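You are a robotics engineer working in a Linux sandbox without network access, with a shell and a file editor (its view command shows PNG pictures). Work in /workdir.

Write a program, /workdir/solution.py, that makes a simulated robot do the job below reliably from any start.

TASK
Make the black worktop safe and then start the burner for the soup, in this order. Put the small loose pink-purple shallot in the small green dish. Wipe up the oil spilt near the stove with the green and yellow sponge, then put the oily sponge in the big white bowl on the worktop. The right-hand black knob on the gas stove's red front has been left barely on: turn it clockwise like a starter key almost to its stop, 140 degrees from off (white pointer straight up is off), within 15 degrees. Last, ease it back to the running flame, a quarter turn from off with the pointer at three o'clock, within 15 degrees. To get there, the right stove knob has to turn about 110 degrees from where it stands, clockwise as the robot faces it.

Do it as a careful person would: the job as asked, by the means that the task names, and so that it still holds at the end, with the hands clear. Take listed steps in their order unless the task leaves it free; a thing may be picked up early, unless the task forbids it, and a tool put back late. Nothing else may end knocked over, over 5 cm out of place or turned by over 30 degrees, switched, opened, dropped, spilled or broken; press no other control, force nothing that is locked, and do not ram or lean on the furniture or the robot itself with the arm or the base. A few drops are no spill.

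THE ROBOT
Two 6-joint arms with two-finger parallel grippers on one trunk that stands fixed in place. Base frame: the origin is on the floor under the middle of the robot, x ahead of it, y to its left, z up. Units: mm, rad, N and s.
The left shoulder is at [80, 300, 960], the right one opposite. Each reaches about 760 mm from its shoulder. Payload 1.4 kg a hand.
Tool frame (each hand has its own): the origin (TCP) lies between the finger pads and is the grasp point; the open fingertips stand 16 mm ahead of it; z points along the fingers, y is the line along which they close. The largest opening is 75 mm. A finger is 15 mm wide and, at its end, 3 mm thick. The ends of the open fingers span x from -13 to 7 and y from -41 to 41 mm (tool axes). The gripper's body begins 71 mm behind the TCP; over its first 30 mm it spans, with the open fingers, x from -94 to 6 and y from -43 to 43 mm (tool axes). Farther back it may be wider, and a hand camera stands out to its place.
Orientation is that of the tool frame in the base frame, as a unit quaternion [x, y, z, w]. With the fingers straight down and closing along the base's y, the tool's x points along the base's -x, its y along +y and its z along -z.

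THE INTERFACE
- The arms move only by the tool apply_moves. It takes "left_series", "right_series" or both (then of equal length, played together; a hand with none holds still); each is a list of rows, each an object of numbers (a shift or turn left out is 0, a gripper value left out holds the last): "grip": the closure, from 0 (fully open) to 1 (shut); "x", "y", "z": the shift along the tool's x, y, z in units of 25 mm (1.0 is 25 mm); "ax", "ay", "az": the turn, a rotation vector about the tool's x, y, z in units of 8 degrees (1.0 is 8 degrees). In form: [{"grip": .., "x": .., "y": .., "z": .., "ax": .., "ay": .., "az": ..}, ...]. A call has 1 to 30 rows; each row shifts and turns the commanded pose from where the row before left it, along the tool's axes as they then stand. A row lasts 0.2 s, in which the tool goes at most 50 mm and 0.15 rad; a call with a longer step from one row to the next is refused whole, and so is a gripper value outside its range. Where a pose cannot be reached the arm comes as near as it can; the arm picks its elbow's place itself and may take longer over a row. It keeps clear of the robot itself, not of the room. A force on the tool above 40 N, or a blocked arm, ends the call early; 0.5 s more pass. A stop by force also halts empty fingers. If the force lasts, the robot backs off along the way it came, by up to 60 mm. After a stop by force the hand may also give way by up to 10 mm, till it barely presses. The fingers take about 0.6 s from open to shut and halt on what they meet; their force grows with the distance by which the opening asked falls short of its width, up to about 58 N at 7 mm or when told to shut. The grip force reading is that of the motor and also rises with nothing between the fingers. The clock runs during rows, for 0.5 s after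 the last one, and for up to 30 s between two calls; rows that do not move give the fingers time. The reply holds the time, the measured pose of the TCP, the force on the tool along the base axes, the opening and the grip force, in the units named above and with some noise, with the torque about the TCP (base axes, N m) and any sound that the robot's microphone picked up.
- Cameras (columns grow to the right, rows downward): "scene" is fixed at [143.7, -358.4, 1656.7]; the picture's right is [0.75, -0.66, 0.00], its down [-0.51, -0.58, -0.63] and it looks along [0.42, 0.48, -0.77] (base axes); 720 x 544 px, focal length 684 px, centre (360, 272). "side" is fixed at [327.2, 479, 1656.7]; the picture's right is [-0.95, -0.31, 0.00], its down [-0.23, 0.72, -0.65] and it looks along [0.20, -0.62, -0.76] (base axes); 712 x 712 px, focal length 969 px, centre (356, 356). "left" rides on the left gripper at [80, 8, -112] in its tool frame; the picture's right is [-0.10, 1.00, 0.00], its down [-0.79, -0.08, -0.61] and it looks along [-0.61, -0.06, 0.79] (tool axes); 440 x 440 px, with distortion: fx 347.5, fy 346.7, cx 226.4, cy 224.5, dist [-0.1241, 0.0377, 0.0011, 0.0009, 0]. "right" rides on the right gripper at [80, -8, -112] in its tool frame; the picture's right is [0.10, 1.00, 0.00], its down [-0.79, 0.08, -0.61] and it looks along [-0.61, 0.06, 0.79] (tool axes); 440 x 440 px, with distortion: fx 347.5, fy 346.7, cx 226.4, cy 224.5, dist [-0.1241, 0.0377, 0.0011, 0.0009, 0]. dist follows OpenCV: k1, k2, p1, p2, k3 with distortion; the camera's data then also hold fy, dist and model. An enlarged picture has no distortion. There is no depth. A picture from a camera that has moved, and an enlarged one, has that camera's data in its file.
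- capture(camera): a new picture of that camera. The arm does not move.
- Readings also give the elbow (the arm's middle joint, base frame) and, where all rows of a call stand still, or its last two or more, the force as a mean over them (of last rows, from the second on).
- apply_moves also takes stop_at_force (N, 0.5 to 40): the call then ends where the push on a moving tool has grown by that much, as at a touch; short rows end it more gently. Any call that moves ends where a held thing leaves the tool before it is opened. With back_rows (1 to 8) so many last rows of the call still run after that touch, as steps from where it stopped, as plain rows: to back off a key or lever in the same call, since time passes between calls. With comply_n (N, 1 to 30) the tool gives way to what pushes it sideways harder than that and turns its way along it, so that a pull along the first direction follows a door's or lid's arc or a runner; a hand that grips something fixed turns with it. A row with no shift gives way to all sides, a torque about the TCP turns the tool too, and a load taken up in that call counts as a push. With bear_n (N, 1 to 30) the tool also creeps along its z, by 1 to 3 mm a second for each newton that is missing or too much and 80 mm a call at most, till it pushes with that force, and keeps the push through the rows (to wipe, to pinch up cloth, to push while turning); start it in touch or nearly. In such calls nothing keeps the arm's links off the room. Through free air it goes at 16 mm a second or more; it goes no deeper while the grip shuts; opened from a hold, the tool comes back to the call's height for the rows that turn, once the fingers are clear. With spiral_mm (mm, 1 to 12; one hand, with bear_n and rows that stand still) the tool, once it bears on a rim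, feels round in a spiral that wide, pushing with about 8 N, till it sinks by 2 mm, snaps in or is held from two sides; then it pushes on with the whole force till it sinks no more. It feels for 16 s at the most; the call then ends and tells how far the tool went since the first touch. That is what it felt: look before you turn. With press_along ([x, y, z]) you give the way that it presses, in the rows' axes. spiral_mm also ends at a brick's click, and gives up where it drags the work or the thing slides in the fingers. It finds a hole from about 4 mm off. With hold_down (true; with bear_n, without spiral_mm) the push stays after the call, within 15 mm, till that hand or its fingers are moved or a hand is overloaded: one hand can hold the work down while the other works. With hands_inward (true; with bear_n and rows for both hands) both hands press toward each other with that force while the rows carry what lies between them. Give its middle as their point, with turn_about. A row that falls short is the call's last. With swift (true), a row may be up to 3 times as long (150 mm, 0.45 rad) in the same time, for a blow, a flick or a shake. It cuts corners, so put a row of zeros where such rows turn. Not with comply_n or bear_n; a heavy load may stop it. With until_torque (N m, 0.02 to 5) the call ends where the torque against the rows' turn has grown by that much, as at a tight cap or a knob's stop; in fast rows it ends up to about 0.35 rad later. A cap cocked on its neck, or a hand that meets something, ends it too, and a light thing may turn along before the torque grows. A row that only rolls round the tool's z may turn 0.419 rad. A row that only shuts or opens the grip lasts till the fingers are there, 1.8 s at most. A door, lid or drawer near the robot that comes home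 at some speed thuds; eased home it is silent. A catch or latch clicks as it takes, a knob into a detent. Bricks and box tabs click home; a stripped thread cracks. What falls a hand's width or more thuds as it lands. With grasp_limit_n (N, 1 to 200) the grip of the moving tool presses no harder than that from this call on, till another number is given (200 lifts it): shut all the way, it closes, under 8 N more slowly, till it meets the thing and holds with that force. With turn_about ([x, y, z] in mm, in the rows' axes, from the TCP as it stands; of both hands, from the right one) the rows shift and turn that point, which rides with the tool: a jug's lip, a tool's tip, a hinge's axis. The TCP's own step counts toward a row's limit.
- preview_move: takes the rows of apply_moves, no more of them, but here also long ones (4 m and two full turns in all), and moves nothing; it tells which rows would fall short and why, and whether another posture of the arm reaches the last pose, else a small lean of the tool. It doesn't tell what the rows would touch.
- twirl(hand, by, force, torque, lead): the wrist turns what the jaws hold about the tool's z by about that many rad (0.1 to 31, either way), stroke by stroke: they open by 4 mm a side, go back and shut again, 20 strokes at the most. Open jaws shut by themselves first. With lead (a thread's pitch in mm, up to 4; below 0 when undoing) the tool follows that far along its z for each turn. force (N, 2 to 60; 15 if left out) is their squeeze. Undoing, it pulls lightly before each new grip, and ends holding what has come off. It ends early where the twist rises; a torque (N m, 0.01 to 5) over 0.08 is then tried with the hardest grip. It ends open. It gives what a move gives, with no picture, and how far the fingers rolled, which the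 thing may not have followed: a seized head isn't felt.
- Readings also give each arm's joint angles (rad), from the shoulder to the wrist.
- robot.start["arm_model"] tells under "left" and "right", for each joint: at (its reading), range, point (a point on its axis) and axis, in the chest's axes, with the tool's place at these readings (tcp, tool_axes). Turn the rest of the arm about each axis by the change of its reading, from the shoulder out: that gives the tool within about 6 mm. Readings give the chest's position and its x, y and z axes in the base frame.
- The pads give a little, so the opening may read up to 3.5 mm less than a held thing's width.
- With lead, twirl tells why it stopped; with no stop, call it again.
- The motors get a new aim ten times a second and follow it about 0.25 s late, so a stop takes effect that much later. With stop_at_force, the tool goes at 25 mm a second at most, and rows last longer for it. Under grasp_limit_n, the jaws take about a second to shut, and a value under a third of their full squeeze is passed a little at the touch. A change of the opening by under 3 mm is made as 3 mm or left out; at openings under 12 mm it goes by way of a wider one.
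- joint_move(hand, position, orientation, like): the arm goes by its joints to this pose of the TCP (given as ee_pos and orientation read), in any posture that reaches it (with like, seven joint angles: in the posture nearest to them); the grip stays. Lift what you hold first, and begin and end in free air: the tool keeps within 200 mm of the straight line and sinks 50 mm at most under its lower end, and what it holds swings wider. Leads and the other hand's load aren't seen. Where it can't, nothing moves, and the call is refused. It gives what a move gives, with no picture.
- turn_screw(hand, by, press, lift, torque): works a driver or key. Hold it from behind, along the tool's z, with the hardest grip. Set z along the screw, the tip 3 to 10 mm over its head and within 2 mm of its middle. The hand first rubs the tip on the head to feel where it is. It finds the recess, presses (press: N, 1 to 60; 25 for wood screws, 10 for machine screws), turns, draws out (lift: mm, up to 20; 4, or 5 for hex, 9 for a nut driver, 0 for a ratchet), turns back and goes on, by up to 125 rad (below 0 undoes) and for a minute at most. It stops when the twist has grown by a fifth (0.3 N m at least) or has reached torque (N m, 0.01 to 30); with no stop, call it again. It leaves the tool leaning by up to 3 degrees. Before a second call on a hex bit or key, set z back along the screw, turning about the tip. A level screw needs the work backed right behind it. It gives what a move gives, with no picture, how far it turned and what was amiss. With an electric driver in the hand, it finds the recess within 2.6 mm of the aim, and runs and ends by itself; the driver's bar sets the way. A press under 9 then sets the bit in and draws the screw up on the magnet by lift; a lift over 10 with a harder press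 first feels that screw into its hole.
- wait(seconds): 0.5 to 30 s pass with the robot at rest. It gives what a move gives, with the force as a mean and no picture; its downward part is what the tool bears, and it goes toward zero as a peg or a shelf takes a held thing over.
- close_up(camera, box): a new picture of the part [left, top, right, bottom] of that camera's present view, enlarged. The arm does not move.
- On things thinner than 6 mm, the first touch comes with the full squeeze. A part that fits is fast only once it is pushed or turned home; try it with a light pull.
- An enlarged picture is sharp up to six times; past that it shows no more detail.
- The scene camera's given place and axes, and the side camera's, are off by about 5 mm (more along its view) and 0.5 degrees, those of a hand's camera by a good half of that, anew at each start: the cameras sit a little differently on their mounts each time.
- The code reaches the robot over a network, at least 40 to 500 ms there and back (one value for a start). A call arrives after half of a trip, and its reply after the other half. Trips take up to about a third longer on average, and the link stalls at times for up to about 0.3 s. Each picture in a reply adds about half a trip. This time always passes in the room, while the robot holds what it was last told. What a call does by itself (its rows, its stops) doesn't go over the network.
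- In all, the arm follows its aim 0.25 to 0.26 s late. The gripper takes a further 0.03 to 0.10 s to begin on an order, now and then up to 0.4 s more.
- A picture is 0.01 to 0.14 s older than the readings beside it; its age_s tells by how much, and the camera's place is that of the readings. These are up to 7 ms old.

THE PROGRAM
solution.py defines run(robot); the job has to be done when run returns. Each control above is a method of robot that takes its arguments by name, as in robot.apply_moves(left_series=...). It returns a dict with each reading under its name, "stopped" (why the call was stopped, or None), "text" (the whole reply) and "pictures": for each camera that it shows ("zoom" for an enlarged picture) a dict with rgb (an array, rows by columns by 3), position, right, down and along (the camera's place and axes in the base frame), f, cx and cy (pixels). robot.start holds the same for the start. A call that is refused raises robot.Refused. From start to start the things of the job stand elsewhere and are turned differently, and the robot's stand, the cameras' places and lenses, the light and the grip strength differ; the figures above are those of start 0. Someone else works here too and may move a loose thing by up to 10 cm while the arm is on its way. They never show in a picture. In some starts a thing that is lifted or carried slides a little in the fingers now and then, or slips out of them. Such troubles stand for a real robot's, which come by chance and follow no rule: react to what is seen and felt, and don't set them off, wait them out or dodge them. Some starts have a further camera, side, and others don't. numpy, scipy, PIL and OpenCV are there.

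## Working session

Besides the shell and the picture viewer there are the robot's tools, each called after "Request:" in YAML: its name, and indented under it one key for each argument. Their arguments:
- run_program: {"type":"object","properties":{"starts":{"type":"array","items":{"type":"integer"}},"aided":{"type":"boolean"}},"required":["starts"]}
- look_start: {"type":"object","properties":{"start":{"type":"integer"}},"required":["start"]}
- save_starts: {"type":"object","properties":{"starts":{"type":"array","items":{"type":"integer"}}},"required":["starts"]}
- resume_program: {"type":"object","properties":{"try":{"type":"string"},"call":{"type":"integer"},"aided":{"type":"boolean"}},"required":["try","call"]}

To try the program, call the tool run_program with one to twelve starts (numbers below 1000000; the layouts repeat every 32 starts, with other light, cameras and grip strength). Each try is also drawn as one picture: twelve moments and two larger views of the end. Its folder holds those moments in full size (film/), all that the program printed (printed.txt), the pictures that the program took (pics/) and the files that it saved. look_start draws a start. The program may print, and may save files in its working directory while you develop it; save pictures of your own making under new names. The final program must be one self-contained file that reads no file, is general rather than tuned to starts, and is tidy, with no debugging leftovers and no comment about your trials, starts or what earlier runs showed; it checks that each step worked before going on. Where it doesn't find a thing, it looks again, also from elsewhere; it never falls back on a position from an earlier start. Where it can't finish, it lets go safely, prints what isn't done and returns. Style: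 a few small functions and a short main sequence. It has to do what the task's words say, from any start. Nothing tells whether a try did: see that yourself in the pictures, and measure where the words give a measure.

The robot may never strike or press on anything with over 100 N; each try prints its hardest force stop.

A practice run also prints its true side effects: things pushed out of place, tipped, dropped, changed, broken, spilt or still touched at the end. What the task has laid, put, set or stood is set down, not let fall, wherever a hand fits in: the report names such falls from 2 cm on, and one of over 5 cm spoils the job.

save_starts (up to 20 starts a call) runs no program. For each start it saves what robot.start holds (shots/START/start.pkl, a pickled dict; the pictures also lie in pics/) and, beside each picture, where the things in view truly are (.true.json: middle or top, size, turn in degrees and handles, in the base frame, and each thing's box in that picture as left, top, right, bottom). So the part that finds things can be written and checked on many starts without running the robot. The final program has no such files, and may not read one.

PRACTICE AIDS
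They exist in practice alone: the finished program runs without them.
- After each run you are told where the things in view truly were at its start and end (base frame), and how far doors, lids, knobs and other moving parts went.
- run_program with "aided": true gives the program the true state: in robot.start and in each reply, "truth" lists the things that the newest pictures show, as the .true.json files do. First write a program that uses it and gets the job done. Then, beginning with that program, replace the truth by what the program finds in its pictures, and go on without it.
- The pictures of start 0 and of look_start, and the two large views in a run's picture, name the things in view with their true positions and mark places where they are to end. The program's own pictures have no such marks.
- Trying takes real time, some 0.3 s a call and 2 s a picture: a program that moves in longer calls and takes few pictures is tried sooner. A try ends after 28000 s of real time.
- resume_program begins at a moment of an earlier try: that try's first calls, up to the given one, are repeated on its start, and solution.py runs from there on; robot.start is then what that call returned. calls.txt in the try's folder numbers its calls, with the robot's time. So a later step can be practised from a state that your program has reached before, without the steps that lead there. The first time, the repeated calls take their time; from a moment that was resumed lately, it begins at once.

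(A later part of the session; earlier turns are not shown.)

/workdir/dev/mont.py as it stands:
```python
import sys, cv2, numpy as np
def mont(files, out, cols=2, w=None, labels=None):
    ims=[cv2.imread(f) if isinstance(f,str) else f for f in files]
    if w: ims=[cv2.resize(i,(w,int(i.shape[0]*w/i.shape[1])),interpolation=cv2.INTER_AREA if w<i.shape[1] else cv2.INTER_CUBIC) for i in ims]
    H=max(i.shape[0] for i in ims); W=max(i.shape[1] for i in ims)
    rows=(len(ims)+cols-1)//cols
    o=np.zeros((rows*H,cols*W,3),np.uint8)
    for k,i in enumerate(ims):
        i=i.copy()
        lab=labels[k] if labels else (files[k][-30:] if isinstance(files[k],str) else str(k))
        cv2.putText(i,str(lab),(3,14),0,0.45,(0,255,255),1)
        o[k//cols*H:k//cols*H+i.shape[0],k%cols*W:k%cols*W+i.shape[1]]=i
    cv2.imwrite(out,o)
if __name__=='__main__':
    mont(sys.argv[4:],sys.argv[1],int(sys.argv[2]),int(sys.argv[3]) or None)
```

View /workdir/dev/m1.png

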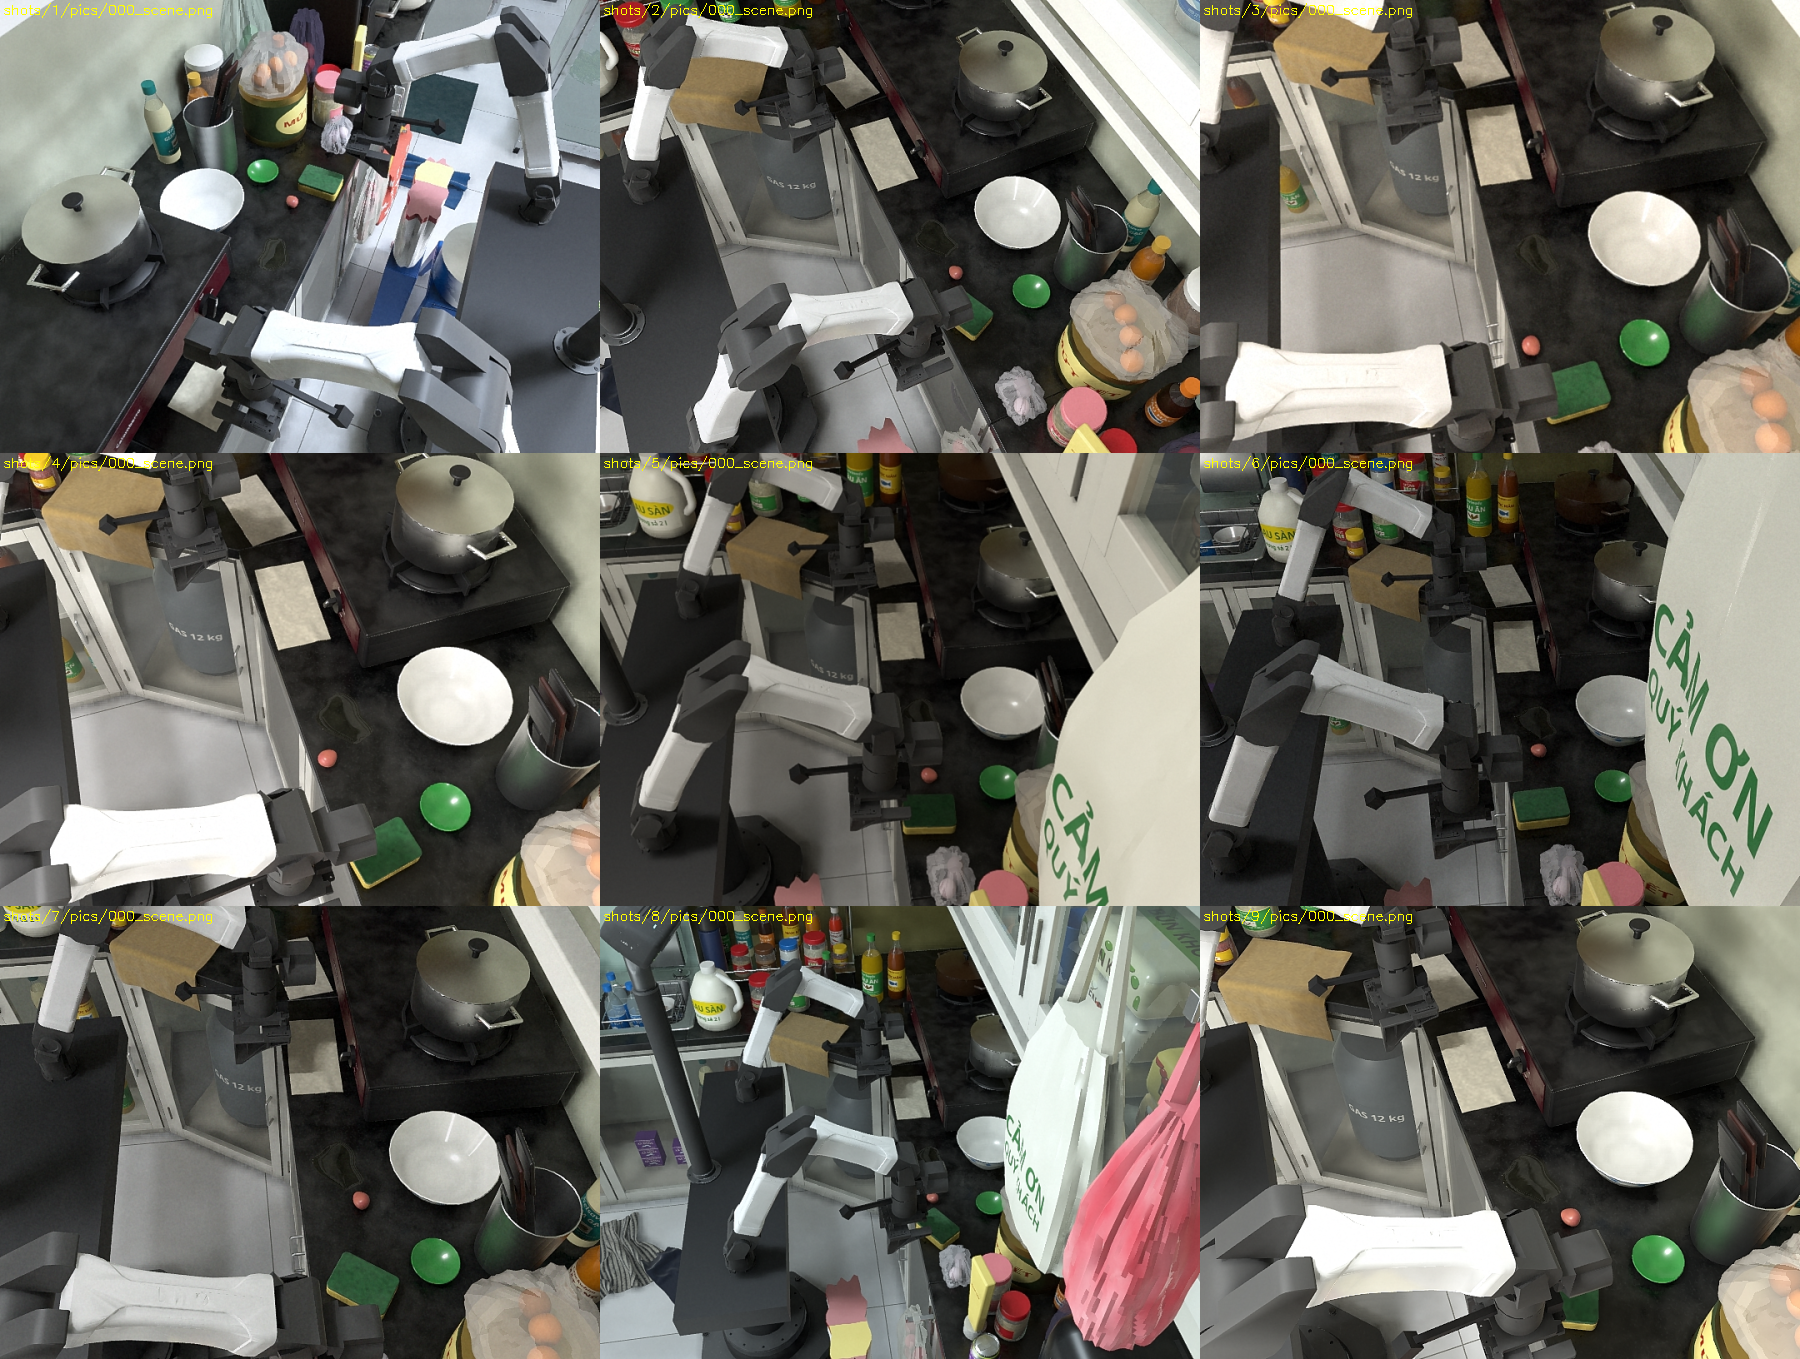

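View /workdir/dev/m2.png

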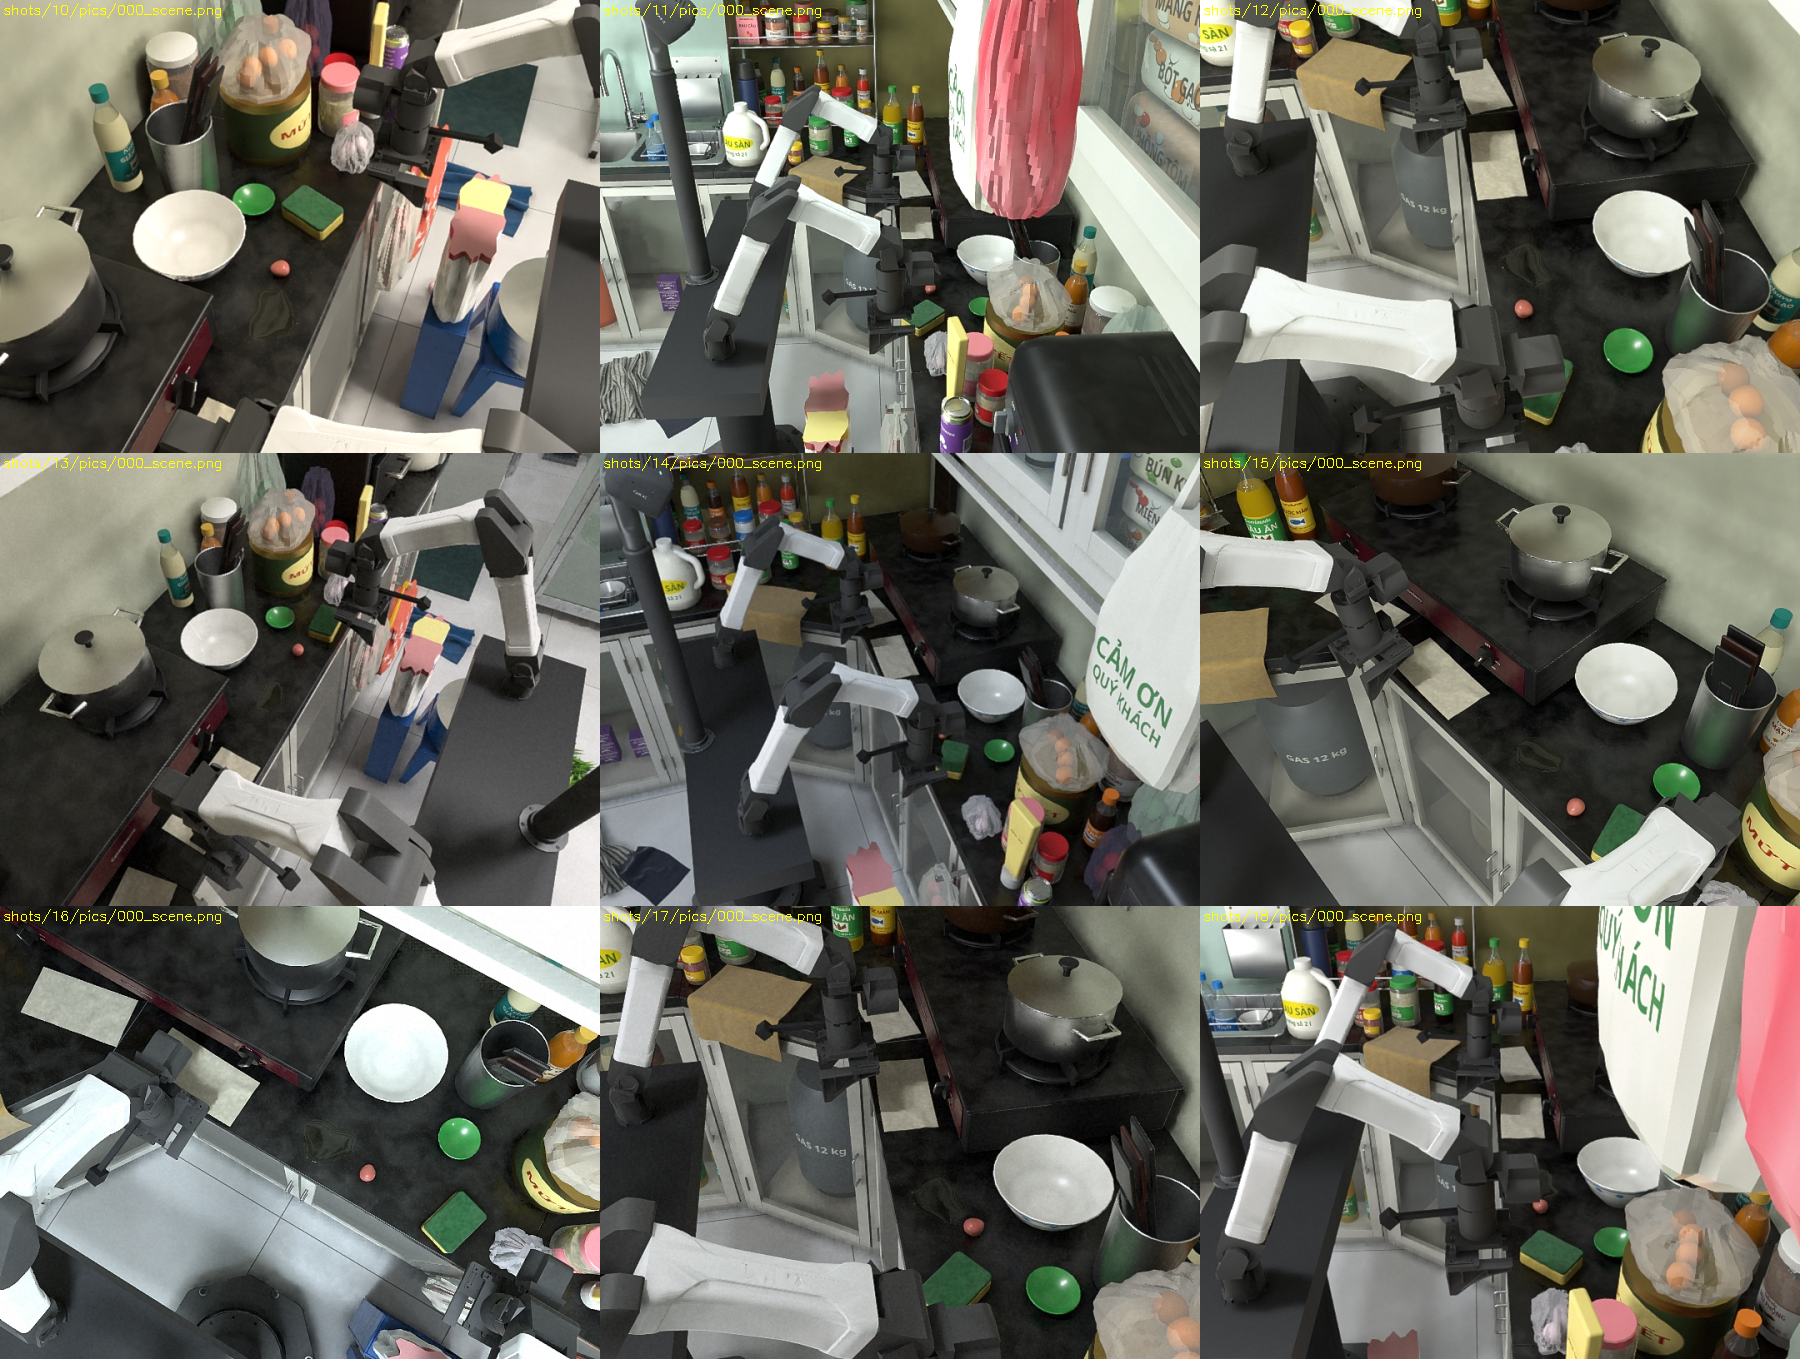

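Request:
save_starts:
  starts: [20,21,22,23,24,25,26,27,28,29,30,31,32,33,34,35,36,37,38,39]

```text
shots/20: start.pkl, pics/000_scene.true.json, pics/000_right.true.json, pics/000_left.true.json, pics/000_side.true.json
shots/21: start.pkl, pics/000_scene.true.json, pics/000_right.true.json, pics/000_left.true.json, pics/000_side.true.json
shots/22: start.pkl, pics/000_scene.true.json, pics/000_right.true.json, pics/000_left.true.json, pics/000_side.true.json
shots/23: start.pkl, pics/000_scene.true.json, pics/000_right.true.json, pics/000_left.true.json, pics/000_side.true.json
shots/24: start.pkl, pics/000_scene.true.json, pics/000_right.true.json, pics/000_left.true.json, pics/000_side.true.json
shots/25: start.pkl, pics/000_scene.true.json, pics/000_right.true.json, pics/000_left.true.json, pics/000_side.true.json
shots/26: start.pkl, pics/000_scene.true.json, pics/000_right.true.json, pics/000_left.true.json, pics/000_side.true.json
shots/27: start.pkl, pics/000_scene.true.json, pics/000_right.true.json, pics/000_left.true.json, pics/000_side.true.json
shots/28: start.pkl, pics/000_scene.true.json, pics/000_right.true.json, pics/000_left.true.json, pics/000_side.true.json
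shots/29: start.pkl, pics/000_scene.true.json, pics/000_right.true.json, pics/000_left.true.json, pics/000_side.true.json
shots/30: start.pkl, pics/000_scene.true.json, pics/000_right.true.json, pics/000_left.true.json, pics/000_side.true.json
shots/31: start.pkl, pics/000_scene.true.json, pics/000_right.true.json, pics/000_left.true.json, pics/000_side.true.json
shots/32: start.pkl, pics/000_scene.true.json, pics/000_right.true.json, pics/000_left.true.json, pics/000_side.true.json
shots/33: start.pkl, pics/000_scene.true.json, pics/000_right.true.json, pics/000_left.true.json, pics/000_side.true.json
shots/34: start.pkl, pics/000_scene.true.json, pics/000_right.true.json, pics/000_left.true.json, pics/000_side.true.json
shots/35: start.pkl, pics/000_scene.true.json, pics/000_right.true.json, pics/000_left.true.json, pics/000_side.true.json
shots/36: start.pkl, pics/000_scene.true.json, pics/000_right.true.json, pics/000_left.true.json, pics/000_side.true.json
shots/37: start.pkl, pics/000_scene.true.json, pics/000_right.true.json, pics/000_left.true.json, pics/000_side.true.json
shots/38: start.pkl, pics/000_scene.true.json, pics/000_right.true.json, pics/000_left.true.json, pics/000_side.true.json
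shots/39: start.pkl, pics/000_scene.true.json, pics/000_right.true.json, pics/000_left.true.json, pics/000_side.true.json
```

```bash
cd /workdir; cat > dev/summ2.py <<'E'
import pickle, json, glob, os, numpy as np
for s in sorted(int(x) for x in os.listdir('shots')):
    if s<20: continue
    d=pickle.load(open(f'shots/{s}/start.pkl','rb'))
    T={}
    for f in glob.glob(f'shots/{s}/pics/*.true.json'):
        for t in json.load(open(f))['things']: T[t['name']]=t
    cams=' '.join(f"{c}{np.round(d['pictures'][c]['position']).astype(int)}f{int(d['pictures'][c]['f'])}" for c in ('scene','side') if c in d['pictures'])
    print(s,cams,' '.join(f"{n[:6]}{[int(v) for v in T[n]['centre'][:2]] if n in T else None}" for n in ('shallot','sauce dish','sponge','noodle bowl','right stove knob')), T.get('right stove knob',{}).get('now'), round(d['pictures']['left']['f']), round(d['pictures']['right']['f']))
E
python3 dev/summ2.py; python3 dev/mont.py dev/m1.png 4 450 shots/{1,2,3,4,5,6,7,8,9,10,11,12,13,14,15,18}/pics/000_side.png
```

```text
20 scene[ 412   31 1838]f517 side[ 400 -644 1515]f821 shallo[590, -91] sauce [680, -200] sponge[546, -268] noodle[720, -50] right [603, 190] 30.0 348 348
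21 scene[ 480 -712 1425]f721 side[  425 -1805  2029]f978 shallo[589, -77] sauce [680, -200] sponge[529, -173] noodle[720, -50] right [603, 190] 30.0 348 348
22 scene[ 300  220 1818]f548 side[   49 -1009  2179]f978 shallo[534, -147] sauce [680, -250] sponge[541, -259] noodle[713, -74] right [603, 140] 30.0 348 348
23 scene[ 293  500 1638]f550 side[ -20 -564 1898]f978 shallo[525, -98] sauce [680, -200] sponge[539, -232] noodle[720, -50] right [603, 190] 30.0 348 348
24 scene[  466 -1009  1610]f747 side[ 111 -369 1634]f664 shallo[503, -119] sauce [680, -200] sponge[534, -227] noodle[720, -50] right [603, 190] 30.0 348 348
25 scene[ 254   97 1798]f502 side[  261 -1029  2187]f978 shallo[505, -125] sauce [680, -200] sponge[559, -256] noodle[720, -50] right [603, 190] 30.0 348 348
26 scene[ 224  476 1638]f542 side[ 375 -574 1638]f777 shallo[591, -176] sauce [680, -250] sponge[572, -284] noodle[720, -100] right [603, 140] 30.0 348 348
27 scene[ 326 -964 1657]f747 side[  180 -1709  2139]f978 shallo[603, -99] sauce [680, -200] sponge[542, -205] noodle[720, -50] right [603, 190] 30.0 348 348
28 scene[ 327  181 1805]f512 side[ 382 -344 2137]f978 shallo[568, -90] sauce [680, -200] sponge[561, -218] noodle[720, -50] right [603, 190] 30.0 348 348
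29 scene[ 233 -409 1679]f583 side[ 270  437 1679]f709 shallo[500, -158] sauce [680, -200] sponge[587, -156] noodle[752, -25] right [603, 190] 30.0 348 348
30 scene[ 186  462 1620]f533 side[ 408 -602 1620]f812 shallo[593, -193] sauce [680, -250] sponge[554, -297] noodle[720, -100] right [603, 140] 30.0 348 348
31 scene[ 419   12 1838]f550 side[ 603 -754 1327]f898 shallo[560, -104] sauce [680, -200] sponge[551, -207] noodle[720, -50] right [603, 190] 30.0 348 348
32 scene[ 301  412 1695]f701 side[ 376 -443 1695]f766 shallo[527, -100] sauce [645, -208] sponge[535, -196] noodle[720, -50] right [603, 190] 30.0 348 348
33 scene[ 236  377 1701]f710 side[ 471 -474 1701]f813 shallo[578, -143] sauce [680, -200] sponge[537, -221] noodle[735, -22] right [603, 190] 30.0 348 348
34 scene[ 486 -653 1567]f711 side[ 177  495 1593]f700 shallo[609, -147] sauce [730, -250] sponge[585, -239] noodle[770, -100] right [653, 140] 30.0 348 348
35 scene[ 500 -512 1672]f659 side[ 439 -979 2255]f978 shallo[557, -167] sauce [730, -200] sponge[600, -251] noodle[770, -50] right [653, 190] 30.0 348 348
36 scene[ 241  420 1663]f747 side[ 480 -623 1587]f823 shallo[558, -117] sauce [701, -247] sponge[586, -283] noodle[770, -100] right [653, 140] 30.0 348 348
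37 scene[ 179 -818 1837]f747 side[ 414 -107 1855]f661 shallo[550, -216] sauce [680, -250] sponge[536, -301] noodle[720, -100] right [603, 140] 30.0 348 348
38 scene[   63 -1263  1820]f747 side[ 320  -22 1815]f836 shallo[601, -92] sauce [730, -200] sponge[585, -235] noodle[770, -50] right [653, 190] 30.0 348 348
39 scene[ 410 -854 1831]f747 side[  304 -1724  2166]f978 shallo[584, -29] sauce [680, -150] sponge[561, -176] noodle[720, 0] right [603, 240] 30.0 348 348
```

View /workdir/dev/m1.png

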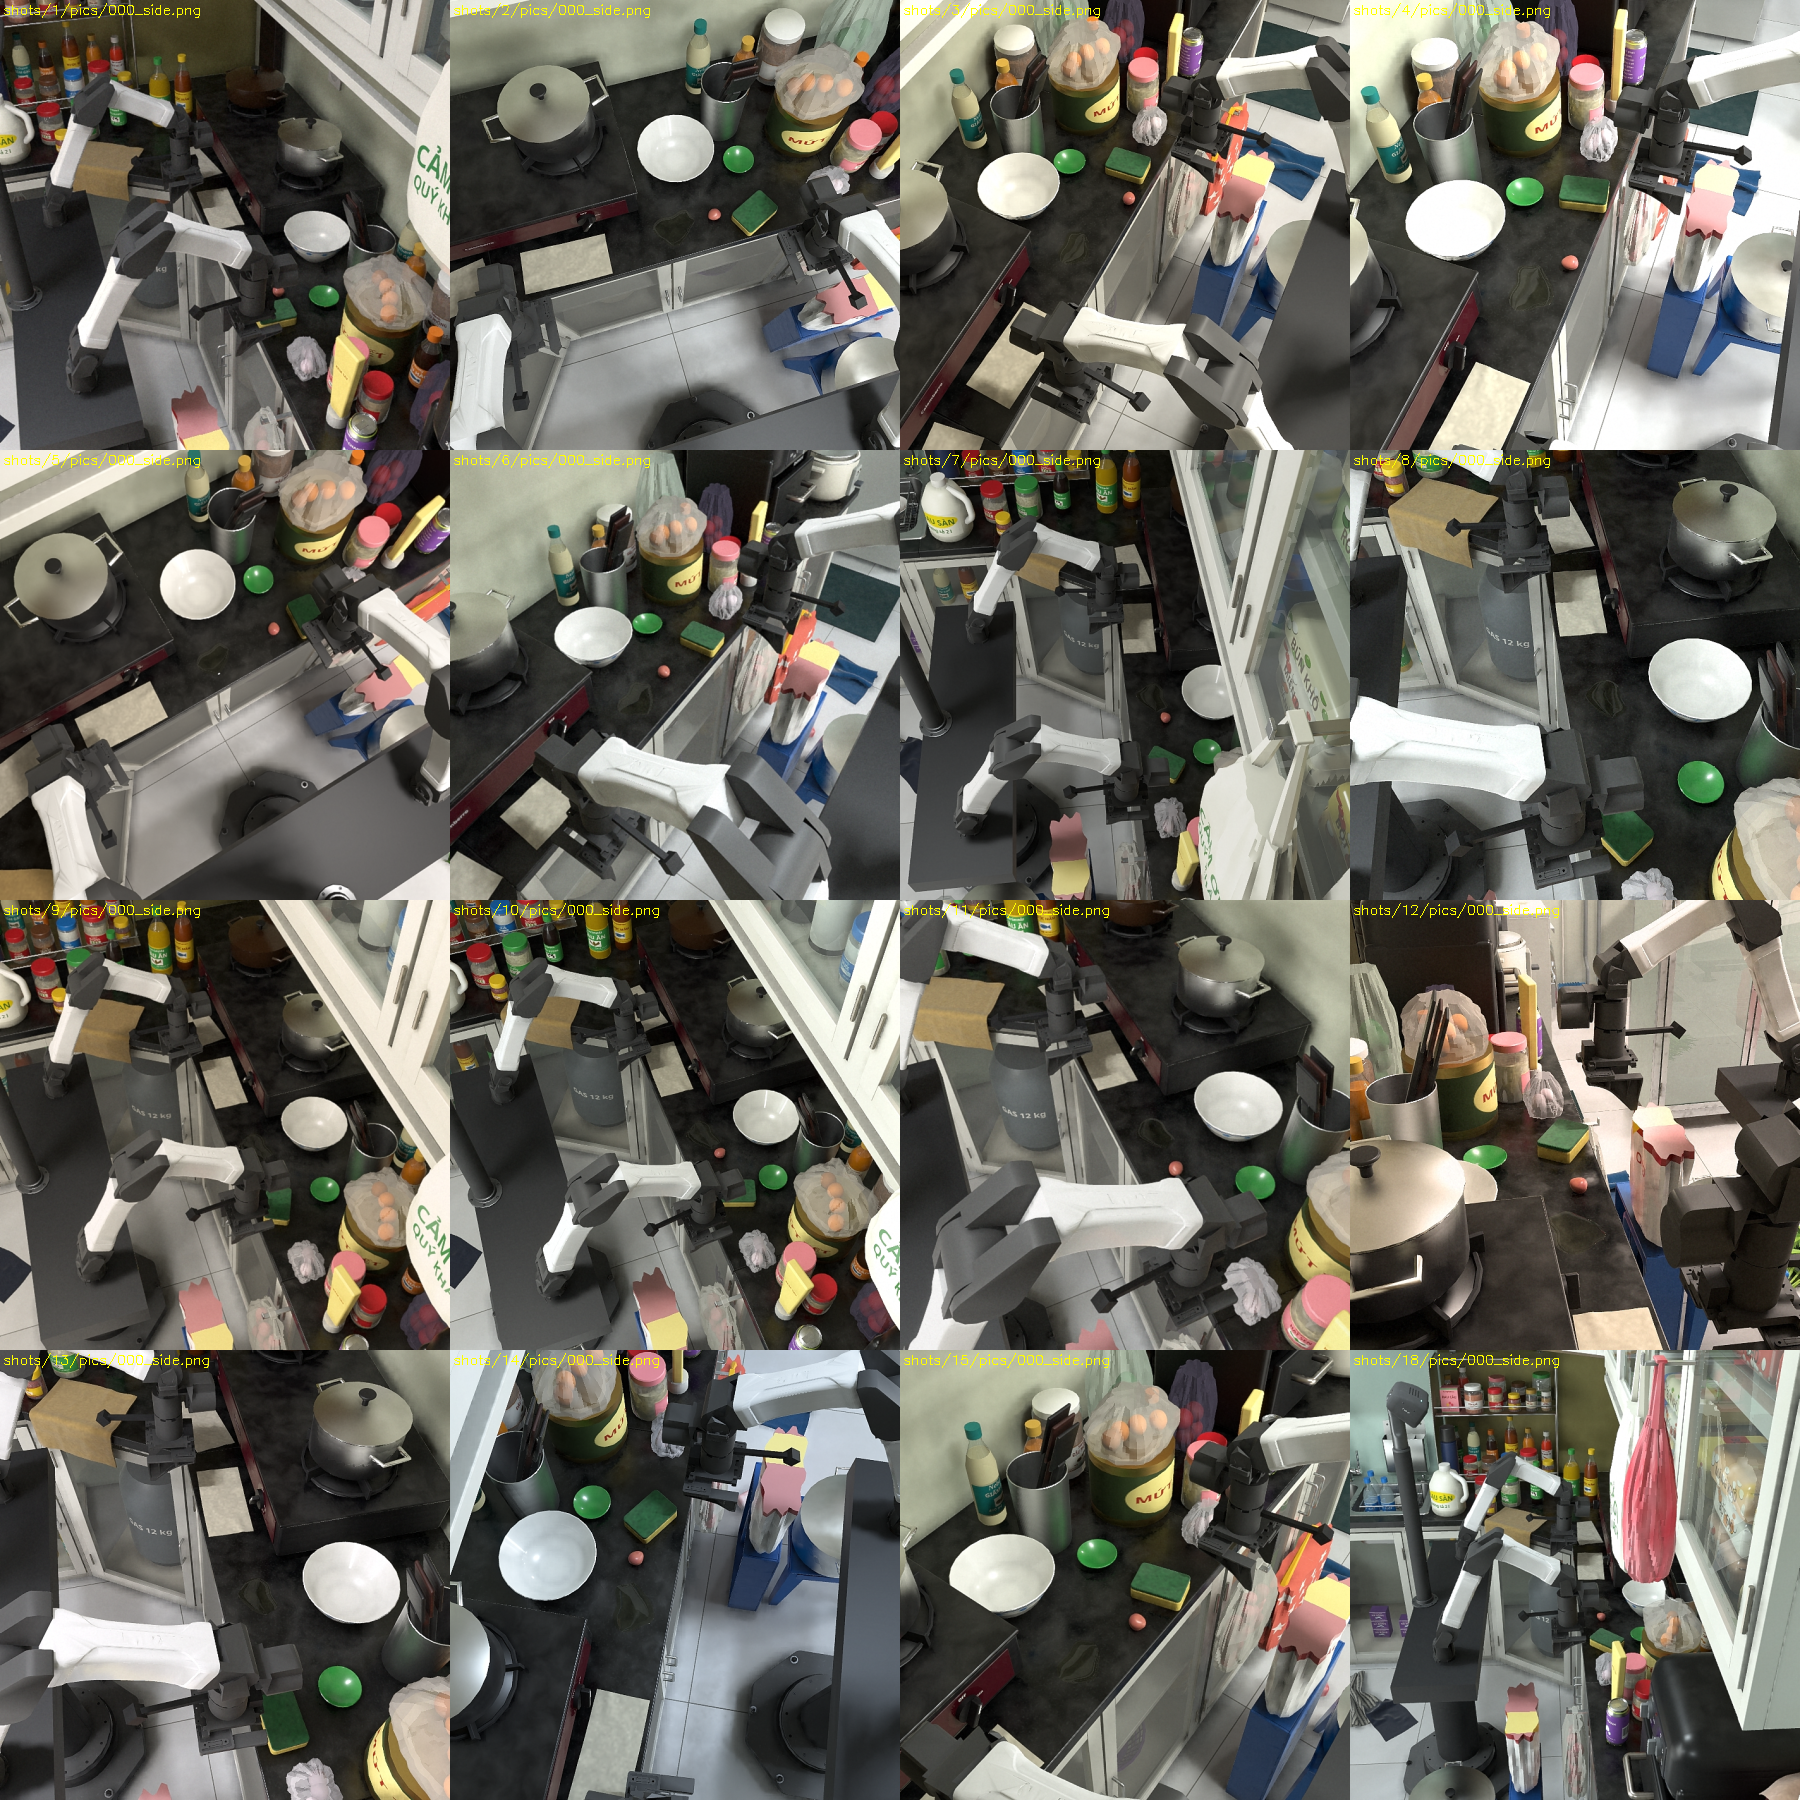

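```bash
cd /workdir; cat > dev/lib0.py <<'E'
import numpy as np, cv2, pickle, time
from scipy.spatial.transform import Rotation as Rot

def tool_R(heading, tilt, roll=0.0):
    """degrees: heading of lean, tilt from vertical, roll about the fingers"""
    down = np.diag([-1.0, 1.0, -1.0])
    return (Rot.from_euler('z', heading, degrees=True).as_matrix() @ Rot.from_euler('y', -tilt, degrees=True).as_matrix()
            @ down @ Rot.from_euler('z', roll, degrees=True).as_matrix())

def project(pic, P):
    d = np.atleast_2d(P) - pic['position']
    z = d @ pic['along']; x = d @ pic['right'] / z; y = d @ pic['down'] / z
    if 'dist' in pic and pic['dist'] is not None:
        k1,k2,p1,p2,k3 = pic['dist']; r2 = x*x+y*y; g = 1+k1*r2+k2*r2*r2+k3*r2**3
        x, y = x*g+2*p1*x*y+p2*(r2+2*x*x), y*g+p1*(r2+2*y*y)+2*p2*x*y
    return np.stack([pic['f']*x+pic['cx'], pic.get('fy',pic['f'])*y+pic['cy']], -1)

class Bot:
    def __init__(s, robot):
        s.r = robot; s.last = robot.start; s.log=[]
        s.cmd = {h: s.pose(h) for h in ('left','right')}
    def pose(s, h):
        return np.array(s.last[h+'_ee_pos'], float), Rot.from_quat(s.last[h+'_orientation']).as_matrix()
    def rows(s, h, p, R, step=30.0, ang=0.12, n=None):
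        p0, R0 = s.cmd[h]
        w = Rot.from_matrix(R0.T @ R).as_rotvec()
        n = n or int(max(1, np.ceil(np.linalg.norm(p-p0)/step), np.ceil(np.linalg.norm(w)/ang)))
        out=[]; Rk=R0
        for k in range(n):
            d = Rk.T @ (p-p0)/n/25; a = np.degrees(w/n)/8
            out.append(dict(x=d[0],y=d[1],z=d[2],ax=a[0],ay=a[1],az=a[2]))
            Rk = Rk @ Rot.from_rotvec(w/n).as_matrix()
        return [{k: float(v) for k,v in r.items()} for r in out]
    def go(s, h, p, R, grip=None, hold=0, step=30.0, ang=0.12, **kw):
        p=np.array(p,float)
        rows = s.rows(h,p,R,step,ang) + [{'x':0.0} for _ in range(hold)]
        if grip is not None: rows[0]['grip']=grip
        for i in range(0,len(rows),30):
            s.last = s.r.apply_moves(**{h+'_series': rows[i:i+30]}, **kw)
            if s.last['stopped']: break
        s.cmd[h]=(p,R)
        q,Q=s.pose(h)
        print('go',h,np.round(p),'err',np.round(q-p,1),'rot',np.round(np.degrees(Rot.from_matrix(Q@R.T).as_rotvec()),1),'F',s.last[h+'_ft_force'],'w',s.last[h+'_grip_width'],'q',s.last[h+'_joint angles'],'stop',s.last['stopped'],list(s.last.get('pictures',{})))
        if s.last['stopped']: s.cmd[h]=(q,Q)
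        return s.last
    def snap(s, cam, tag, box=None):
        t=time.time()
        r = s.r.capture(camera=cam) if box is None else s.r.close_up(camera=cam, box=[float(b) for b in box])
        pic = r['pictures'].get(cam if box is None else 'zoom')
        s.log.append((tag, cam, pic, {k:v for k,v in s.last.items() if k!='pictures'}, r.get('truth')))
        print('snap',tag,cam,list(r['pictures']),pic['rgb'].shape, 'f',pic['f'],round(time.time()-t,1), [k for k in r if k!='pictures'][:6])
        return pic
    def save(s):
        pickle.dump(s.log, open('log.pkl','wb'))
E
cat > dev/e1.py <<'E'
def run(robot):
    b = Bot(robot)
    print(robot.start.get('truth'))
    st = robot.start['pictures']
    for cam in ('scene','side'):
        for tag,P,r in (('knob',[603,190,892],50),('oil',[570,0,820],110),('grip',[400,-300,960],190)):
            u = project(st[cam], np.array(P,float))[0]; h = r*st[cam]['f']/np.linalg.norm(P-st[cam]['position'])
            try: b.snap(cam, tag, [u[0]-h,u[1]-h,u[0]+h,u[1]+h])
            except Exception as e: print(tag, e)
    r=b.go('right',[400,-250,1020],tool_R(0,0)); print(r['text'])
    b.go('right',[440,-130,1020],tool_R(24,15)); b.snap('right','over')
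    b.go('right',[500,-60,1000],tool_R(28,15)); b.snap('right','over2'); b.snap('right','over2z',[110,0,330,220])
    b.go('right',[400,-250,1020],tool_R(0,0))
    b.go('left',[400,250,1000],tool_R(0,0))
    b.go('left',[480,200,980],tool_R(-14,30)); b.snap('left','k0')
    b.go('left',[470,190,920],tool_R(0,75,0)); b.snap('left','k1'); b.snap('scene','k1'); b.snap('side','k1')
    b.go('left',[470,190,920],tool_R(0,80,80)); b.snap('left','k2'); b.snap('scene','k2'); b.snap('side','k2')
    b.go('left',[550,190,905],tool_R(0,80,80)); b.snap('left','k3'); b.snap('scene','k3'); b.snap('side','k3')
    b.go('left',[470,190,920],tool_R(0,80,80))
    b.save()
E
cat dev/lib0.py dev/e1.py > solution.py
```

```text
(no output)
```

Request:
run_program:
  starts: [0]
  aided: true

```text
start 0: the program ran to its end; ended at 26 s after 29 calls; force stops 0; side effects: bench sponge was laid on the spill, not wiped over it; picture: runs/003_start0/film.png
truly, at the start (base frame, mm): shallot middle [527.0, -100.0, 833.0], turned -33.0 degrees; sauce dish middle [645.0, -208.0, 831.0], turned -10.0 degrees; sponge middle [535.0, -196.0, 836.0]; noodle bowl middle [720.0, -50.0, 862.0], turned -90.0 degrees; right stove knob middle [603.0, 190.0, 892.0], turned to 30.0 degrees (shut 0.0, open 150.0); pot holder cloth middle [545.0, 265.0, 821.0], its own corners [[501.0, 367.0, 821.0], [492.0, 167.0, 821.0], [591.0, 163.0, 822.0], [600.0, 362.0, 821.0]], 100% lying open; bag of garlic middle [553.0, -380.0, 860.0], turned -90.0 degrees; lotus seed jar middle [610.0, -462.0, 885.0], turned -71.0 degrees; hand cream tube middle [560.0, -530.0, 935.0], turned -80.0 degrees; stove rag middle [546.0, 537.0, 821.0], its own corners [[479.0, 627.0, 821.0], [514.0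, 431.0, 821.0], [612.0, 447.0, 822.0], [577.0, 644.0, 821.0]], 100% lying open; rice sack middle [290.0, -410.0, 597.0], turned -90.0 degrees; fermented tofu jar middle [637.0, -536.0, 870.0], turned -90.0 degrees; candied fruit tin middle [730.0, -380.0, 895.0], turned -80.0 degrees; bag of bags middle [449.0, -441.0, 601.0], turned -90.0 degrees; lime soda can middle [550.0, -630.0, 885.0], turned -75.0 degrees; bag of rice crackers middle [731.0, -380.0, 1020.0], turned -80.0 degrees
truly, at the end (base frame, mm): shallot middle [527.0, -100.0, 833.0], turned -33.0 degrees; sauce dish middle [645.0, -208.0, 831.0], turned -10.0 degrees; sponge middle [535.0, -196.0, 836.0]; noodle bowl middle [720.0, -50.0, 862.0], turned -90.0 degrees; right stove knob middle [603.0, 190.0, 892.0], turned to 30.0 degrees (shut 0.0, open 150.0); pot holder cloth middle [545.0, 265.0, 821.0], its own corners [[501.0, 367.0, 821.0], [492.0, 167.0, 821.0], [591.0, 163.0, 822.0], [600.0, 362.0, 821.0]], 100% lying open; bag of garlic middle [553.0, -380.0, 860.0], turned -90.0 degrees; lotus seed jar middle [610.0, -462.0, 885.0], turned -71.0 degrees; hand cream tube middle [560.0, -530.0, 935.0], turned -80.0 degrees; small pot middle [795.0, 200.0, 1025.0], turned -80.0 degrees; bag of rice crackers middle [731.0, -380.0, 1020.0], turned -80.0 degrees; small pot lid middle [795.0, 200.0, 1092.0], turned -80.0 degrees; stove rag middle [546.0, 537.0, 821.0], its own corners [[479.0, 627.0, 821.0], [514.0, 431.0, 821.0], [612.0, 447.0, 822.0], [577.0, 644.0, 821.0]], 100% lying open; candied fruit tin middle [730.0, -380.0, 895.0], turned -80.0 degrees; spatula middle [765.0, -190.0, 968.0], turned -90.0 degrees; fermented tofu jar middle [637.0, -536.0, 870.0], turned -90.0 degrees
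truly, parts that move: right stove knob turns from 0 (shut) to 150 (open) degrees: 30 at the start, 30 to 30 on the way, 30 at the end
, 0.497, 0.0, 1.075, 1.302, 1.571, -0.002] stop None []
snap over right ['right'] (440, 440, 3) f 347.5 1.8 ['stopped', 'text', 'taken', 'truth']
go right [ 500.  -60. 1000.] err [ -2.7 -16.8  -5. ] rot [ 1.9 -3.7 -0.9] F [-9.9, -5.5, -6.3] w 74.9 q [0.471, 0.911, 0.0, 0.429, 1.466, 1.569, -0.002] stop None []
snap over2 right ['right'] (440, 440, 3) f 347.5 1.2 ['stopped', 'text', 'taken', 'truth']
snap over2z right ['zoom'] (440, 440, 3) f 647.7 1.4 ['stopped', 'text', '1.86 times; it has an f, cx and cy of its own', 'truth']
go right [ 400. -250. 1020.] err [-16.8 -17.9 -12.5] rot [ 0.  -0.1 -0.7] F [7.6, 1.2, 3.6] w 74.9 q [0.086, 0.387, 0.0, 1.251, 1.501, 1.571, 0.098] stop None []
go left [ 400.  250. 1000.] err [-1.6  4.3 -0.7] rot [ 0.1 -0.2 -0.1] F [-5.5, 1.1, -3.7] w 74.9 q [0.12, 0.454, 0.0, 1.189, 1.497, 1.573, 0.117] stop None []
go left [480. 200. 980.] err [-0.5  5.  -4.3] rot [0.1 0.7 0.8] F [3.1, 1.2, 0.6] w 74.9 q [0.222, 0.304, 0.0, 1.529, 0.799, 1.564, -0.009] stop None []
snap k0 left ['left'] (440, 440, 3) f 347.5 1.2 ['stopped', 'text', 'taken', 'truth']
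go left [470. 190. 920.] err [1.5 0.3 3.6] rot [-0.4 -0.2 -0. ] F [-0.1, 1.7, 4.9] w 74.9 q [0.394, 0.115, 0.0, 2.566, -0.833, 1.95, 0.113] stop None []
snap k1 left ['left'] (440, 440, 3) f 347.5 1.5 ['stopped', 'text', 'taken', 'truth']
snap k1 scene ['scene'] (544, 720, 3) f 684.0 1.4 ['stopped', 'text', 'taken', 'truth']
snap k1 side ['side'] (712, 712, 3) f 968.6 1.5 ['stopped', 'text', 'taken', 'truth']
go left [470. 190. 920.] err [ 1.6 -0.9  1.3] rot [-0.6 -0.4  0.2] F [0.1, 0.5, 3.4] w 74.9 q [0.555, 0.393, 0.0, 2.585, -1.211, 2.119, -1.281] stop None []
snap k2 left ['left'] (440, 440, 3) f 347.5 1.2 ['stopped', 'text', 'taken', 'truth']
snap k2 scene ['scene'] (544, 720, 3) f 684.0 1.5 ['stopped', 'text', 'taken', 'truth']
snap k2 side ['side'] (712, 712, 3) f 968.6 1.5 ['stopped', 'text', 'taken', 'truth']
go left [550. 190. 905.] err [-3.2 -0.8  3. ] rot [-0.9 -0.6  0.2] F [-4.0, 1.8, 1.9] w 74.9 q [0.443, 0.592, 0.0, 2.299, -1.136, 2.011, -1.304] stop None []
snap k3 left ['left'] (440, 440, 3) f 347.5 1.0 ['stopped', 'text', 'taken', 'truth']
snap k3 scene ['scene'] (544, 720, 3) f 684.0 1.5 ['stopped', 'text', 'taken', 'truth']
snap k3 side ['side'] (712, 712, 3) f 968.6 1.6 ['stopped', 'text', 'taken', 'truth']
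go left [470. 190. 920.] err [ 0.3 -0.1 -3.3] rot [ 0.4  0.5 -0.2] F [3.9, -1.4, -5.4] w 74.9 q [0.553, 0.398, 0.0, 2.588, -1.199, 2.112, -1.29] stop None []
```

```bash
cd /workdir; ls runs/003_start0 runs/003_start0/pics | head -70; cut -c1-260 runs/003_start0/printed.txt | sed -n 2,32p; cat runs/003_start0/calls.txt | cut -c1-150 | head -12
```

```text
runs/003_start0:
calls.txt
film
film.png
log.pkl
pics
printed.txt
solution.py

runs/003_start0/pics:
000_left.json
000_left.png
000_right.json
000_right.png
000_scene.json
000_scene.png
000_side.json
000_side.png
001_zoom.json
001_zoom.png
002_zoom.json
002_zoom.png
003_zoom.json
003_zoom.png
004_zoom.json
004_zoom.png
005_zoom.json
005_zoom.png
009_right.json
009_right.png
011_right.json
011_right.png
012_zoom.json
012_zoom.png
017_left.json
017_left.png
020_left.json
020_left.png
021_scene.json
021_scene.png
022_side.json
022_side.png
024_left.json
024_left.png
025_scene.json
025_scene.png
026_side.json
026_side.png
028_left.json
028_left.png
029_scene.json
029_scene.png
030_side.json
030_side.png
snap knob scene ['zoom'] (544, 720, 3) f 5698.2 1.3 ['stopped', 'text', '8.33 times; it has an f, cx and cy of its own', 'truth']
snap oil scene ['zoom'] (544, 720, 3) f 2485.6 1.7 ['stopped', 'text', '3.63 times; it has an f, cx and cy of its own', 'truth']
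grip 725.858932968117 is not a number from 0 to 544
snap knob side ['zoom'] (712, 712, 3) f 6141.2 2.4 ['stopped', 'text', '6.34 times; it has an f, cx and cy of its own', 'truth']
snap oil side ['zoom'] (712, 712, 3) f 3218.2 1.8 ['stopped', 'text', '3.32 times; it has an f, cx and cy of its own', 'truth']
snap grip side ['zoom'] (712, 712, 3) f 1963.2 1.9 ['stopped', 'text', '2.03 times; it has an f, cx and cy of its own', 'truth']
go right [ 400. -250. 1020.] err [ -1.1  -6.7 -11.8] rot [-0.2 -0.5  0. ] F [-5.3, -0.6, -4.8] w 74.9 q [0.115, 0.457, 0.0, 1.148, 1.529, 1.576, 0.115] stop None []
time: 3.8
left_ee_pos: [393.2, 301.5, 889.7]
left_orientation: [0.003, 1.0, 0.003, -0.009]
left_ft_force: [0.2, -0.3, 0.6]
left_wrist_torque: [0.01, -0.04, 0.0]
left_grip_width: 74.9
left_finger_force: 0.1
left_joint angles: [-0.002, 0.464, 0.0, 1.614, 1.08, 1.576, -0.005]
left_elbow: [198.1, 300.0, 1196.1]
right_ee_pos: [398.9, -256.7, 1008.2]
right_orientation: [0.0, 1.0, -0.002, 0.004]
right_ft_force: [-5.3, -0.6, -4.8]
right_wrist_torque: [-0.02, -0.08, -0.01]
right_grip_width: 74.9
right_finger_force: 0.1
right_joint angles: [0.115, 0.457, 0.0, 1.148, 1.529, 1.576, 0.115]
right_elbow: [194.9, -284.1, 1196.9]
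right hand out of reach, approached as far as the arm can: row 5 (row 5: joint 4 at its end (1 is at the shoulder); short by 15.0 mm and 0.0 rad)
right joints allow a turn about the tool's z of: [1.92, -2.269]
chest position: [0.0, -0.1, 960.1]
chest axes: [[1.0, 0.0, 0.0], [0.0, 1.0, 0.0], [0.0, 0.0, 1.0]]
go right [ 440. -130. 1020.] err [ -2.4  -5.2 -11.6] rot [ 0.1 -0.4 -0.4] F [5.8, 2.2, 3.7] w 74.9 q [0.412, 0.497, 0.0, 1.075, 1.302, 1.571, -0.002] stop None []
snap over right ['right'] (440, 440, 3) f 347.5 1.8 ['stopped', 'text', 'taken', 'truth']
go right [ 500.  -60. 1000.] err [ -2.7 -16.8  -5. ] rot [ 1.9 -3.7 -0.9] F [-9.9, -5.5, -6.3] w 74.9 q [0.471, 0.911, 0.0, 0.429, 1.466, 1.569, -0.002] stop None []
1 0.2 s close_up
2 0.6 s close_up
3 1.2 s close_up
4 1.6 s close_up
5 1.9 s close_up
6 3.8 s apply_moves
7 5.6 s apply_moves
8 5.8 s capture
9 7.5 s apply_moves
10 7.8 s capture
11 8.1 s close_up
12 10.6 s apply_moves
```

```bash
cd /workdir; R=runs/003_start0/pics; python3 dev/mont.py dev/m1.png 3 600 $R/00{1,2,3,4,5}_zoom.png $R/009_right.png $R/011_right.png $R/012_zoom.png; python3 dev/mont.py dev/m2.png 4 450 $R/0{17,20,24,28}_left.png $R/0{21,29}_scene.png $R/0{22,30}_side.png
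```

```text
(no output)
```

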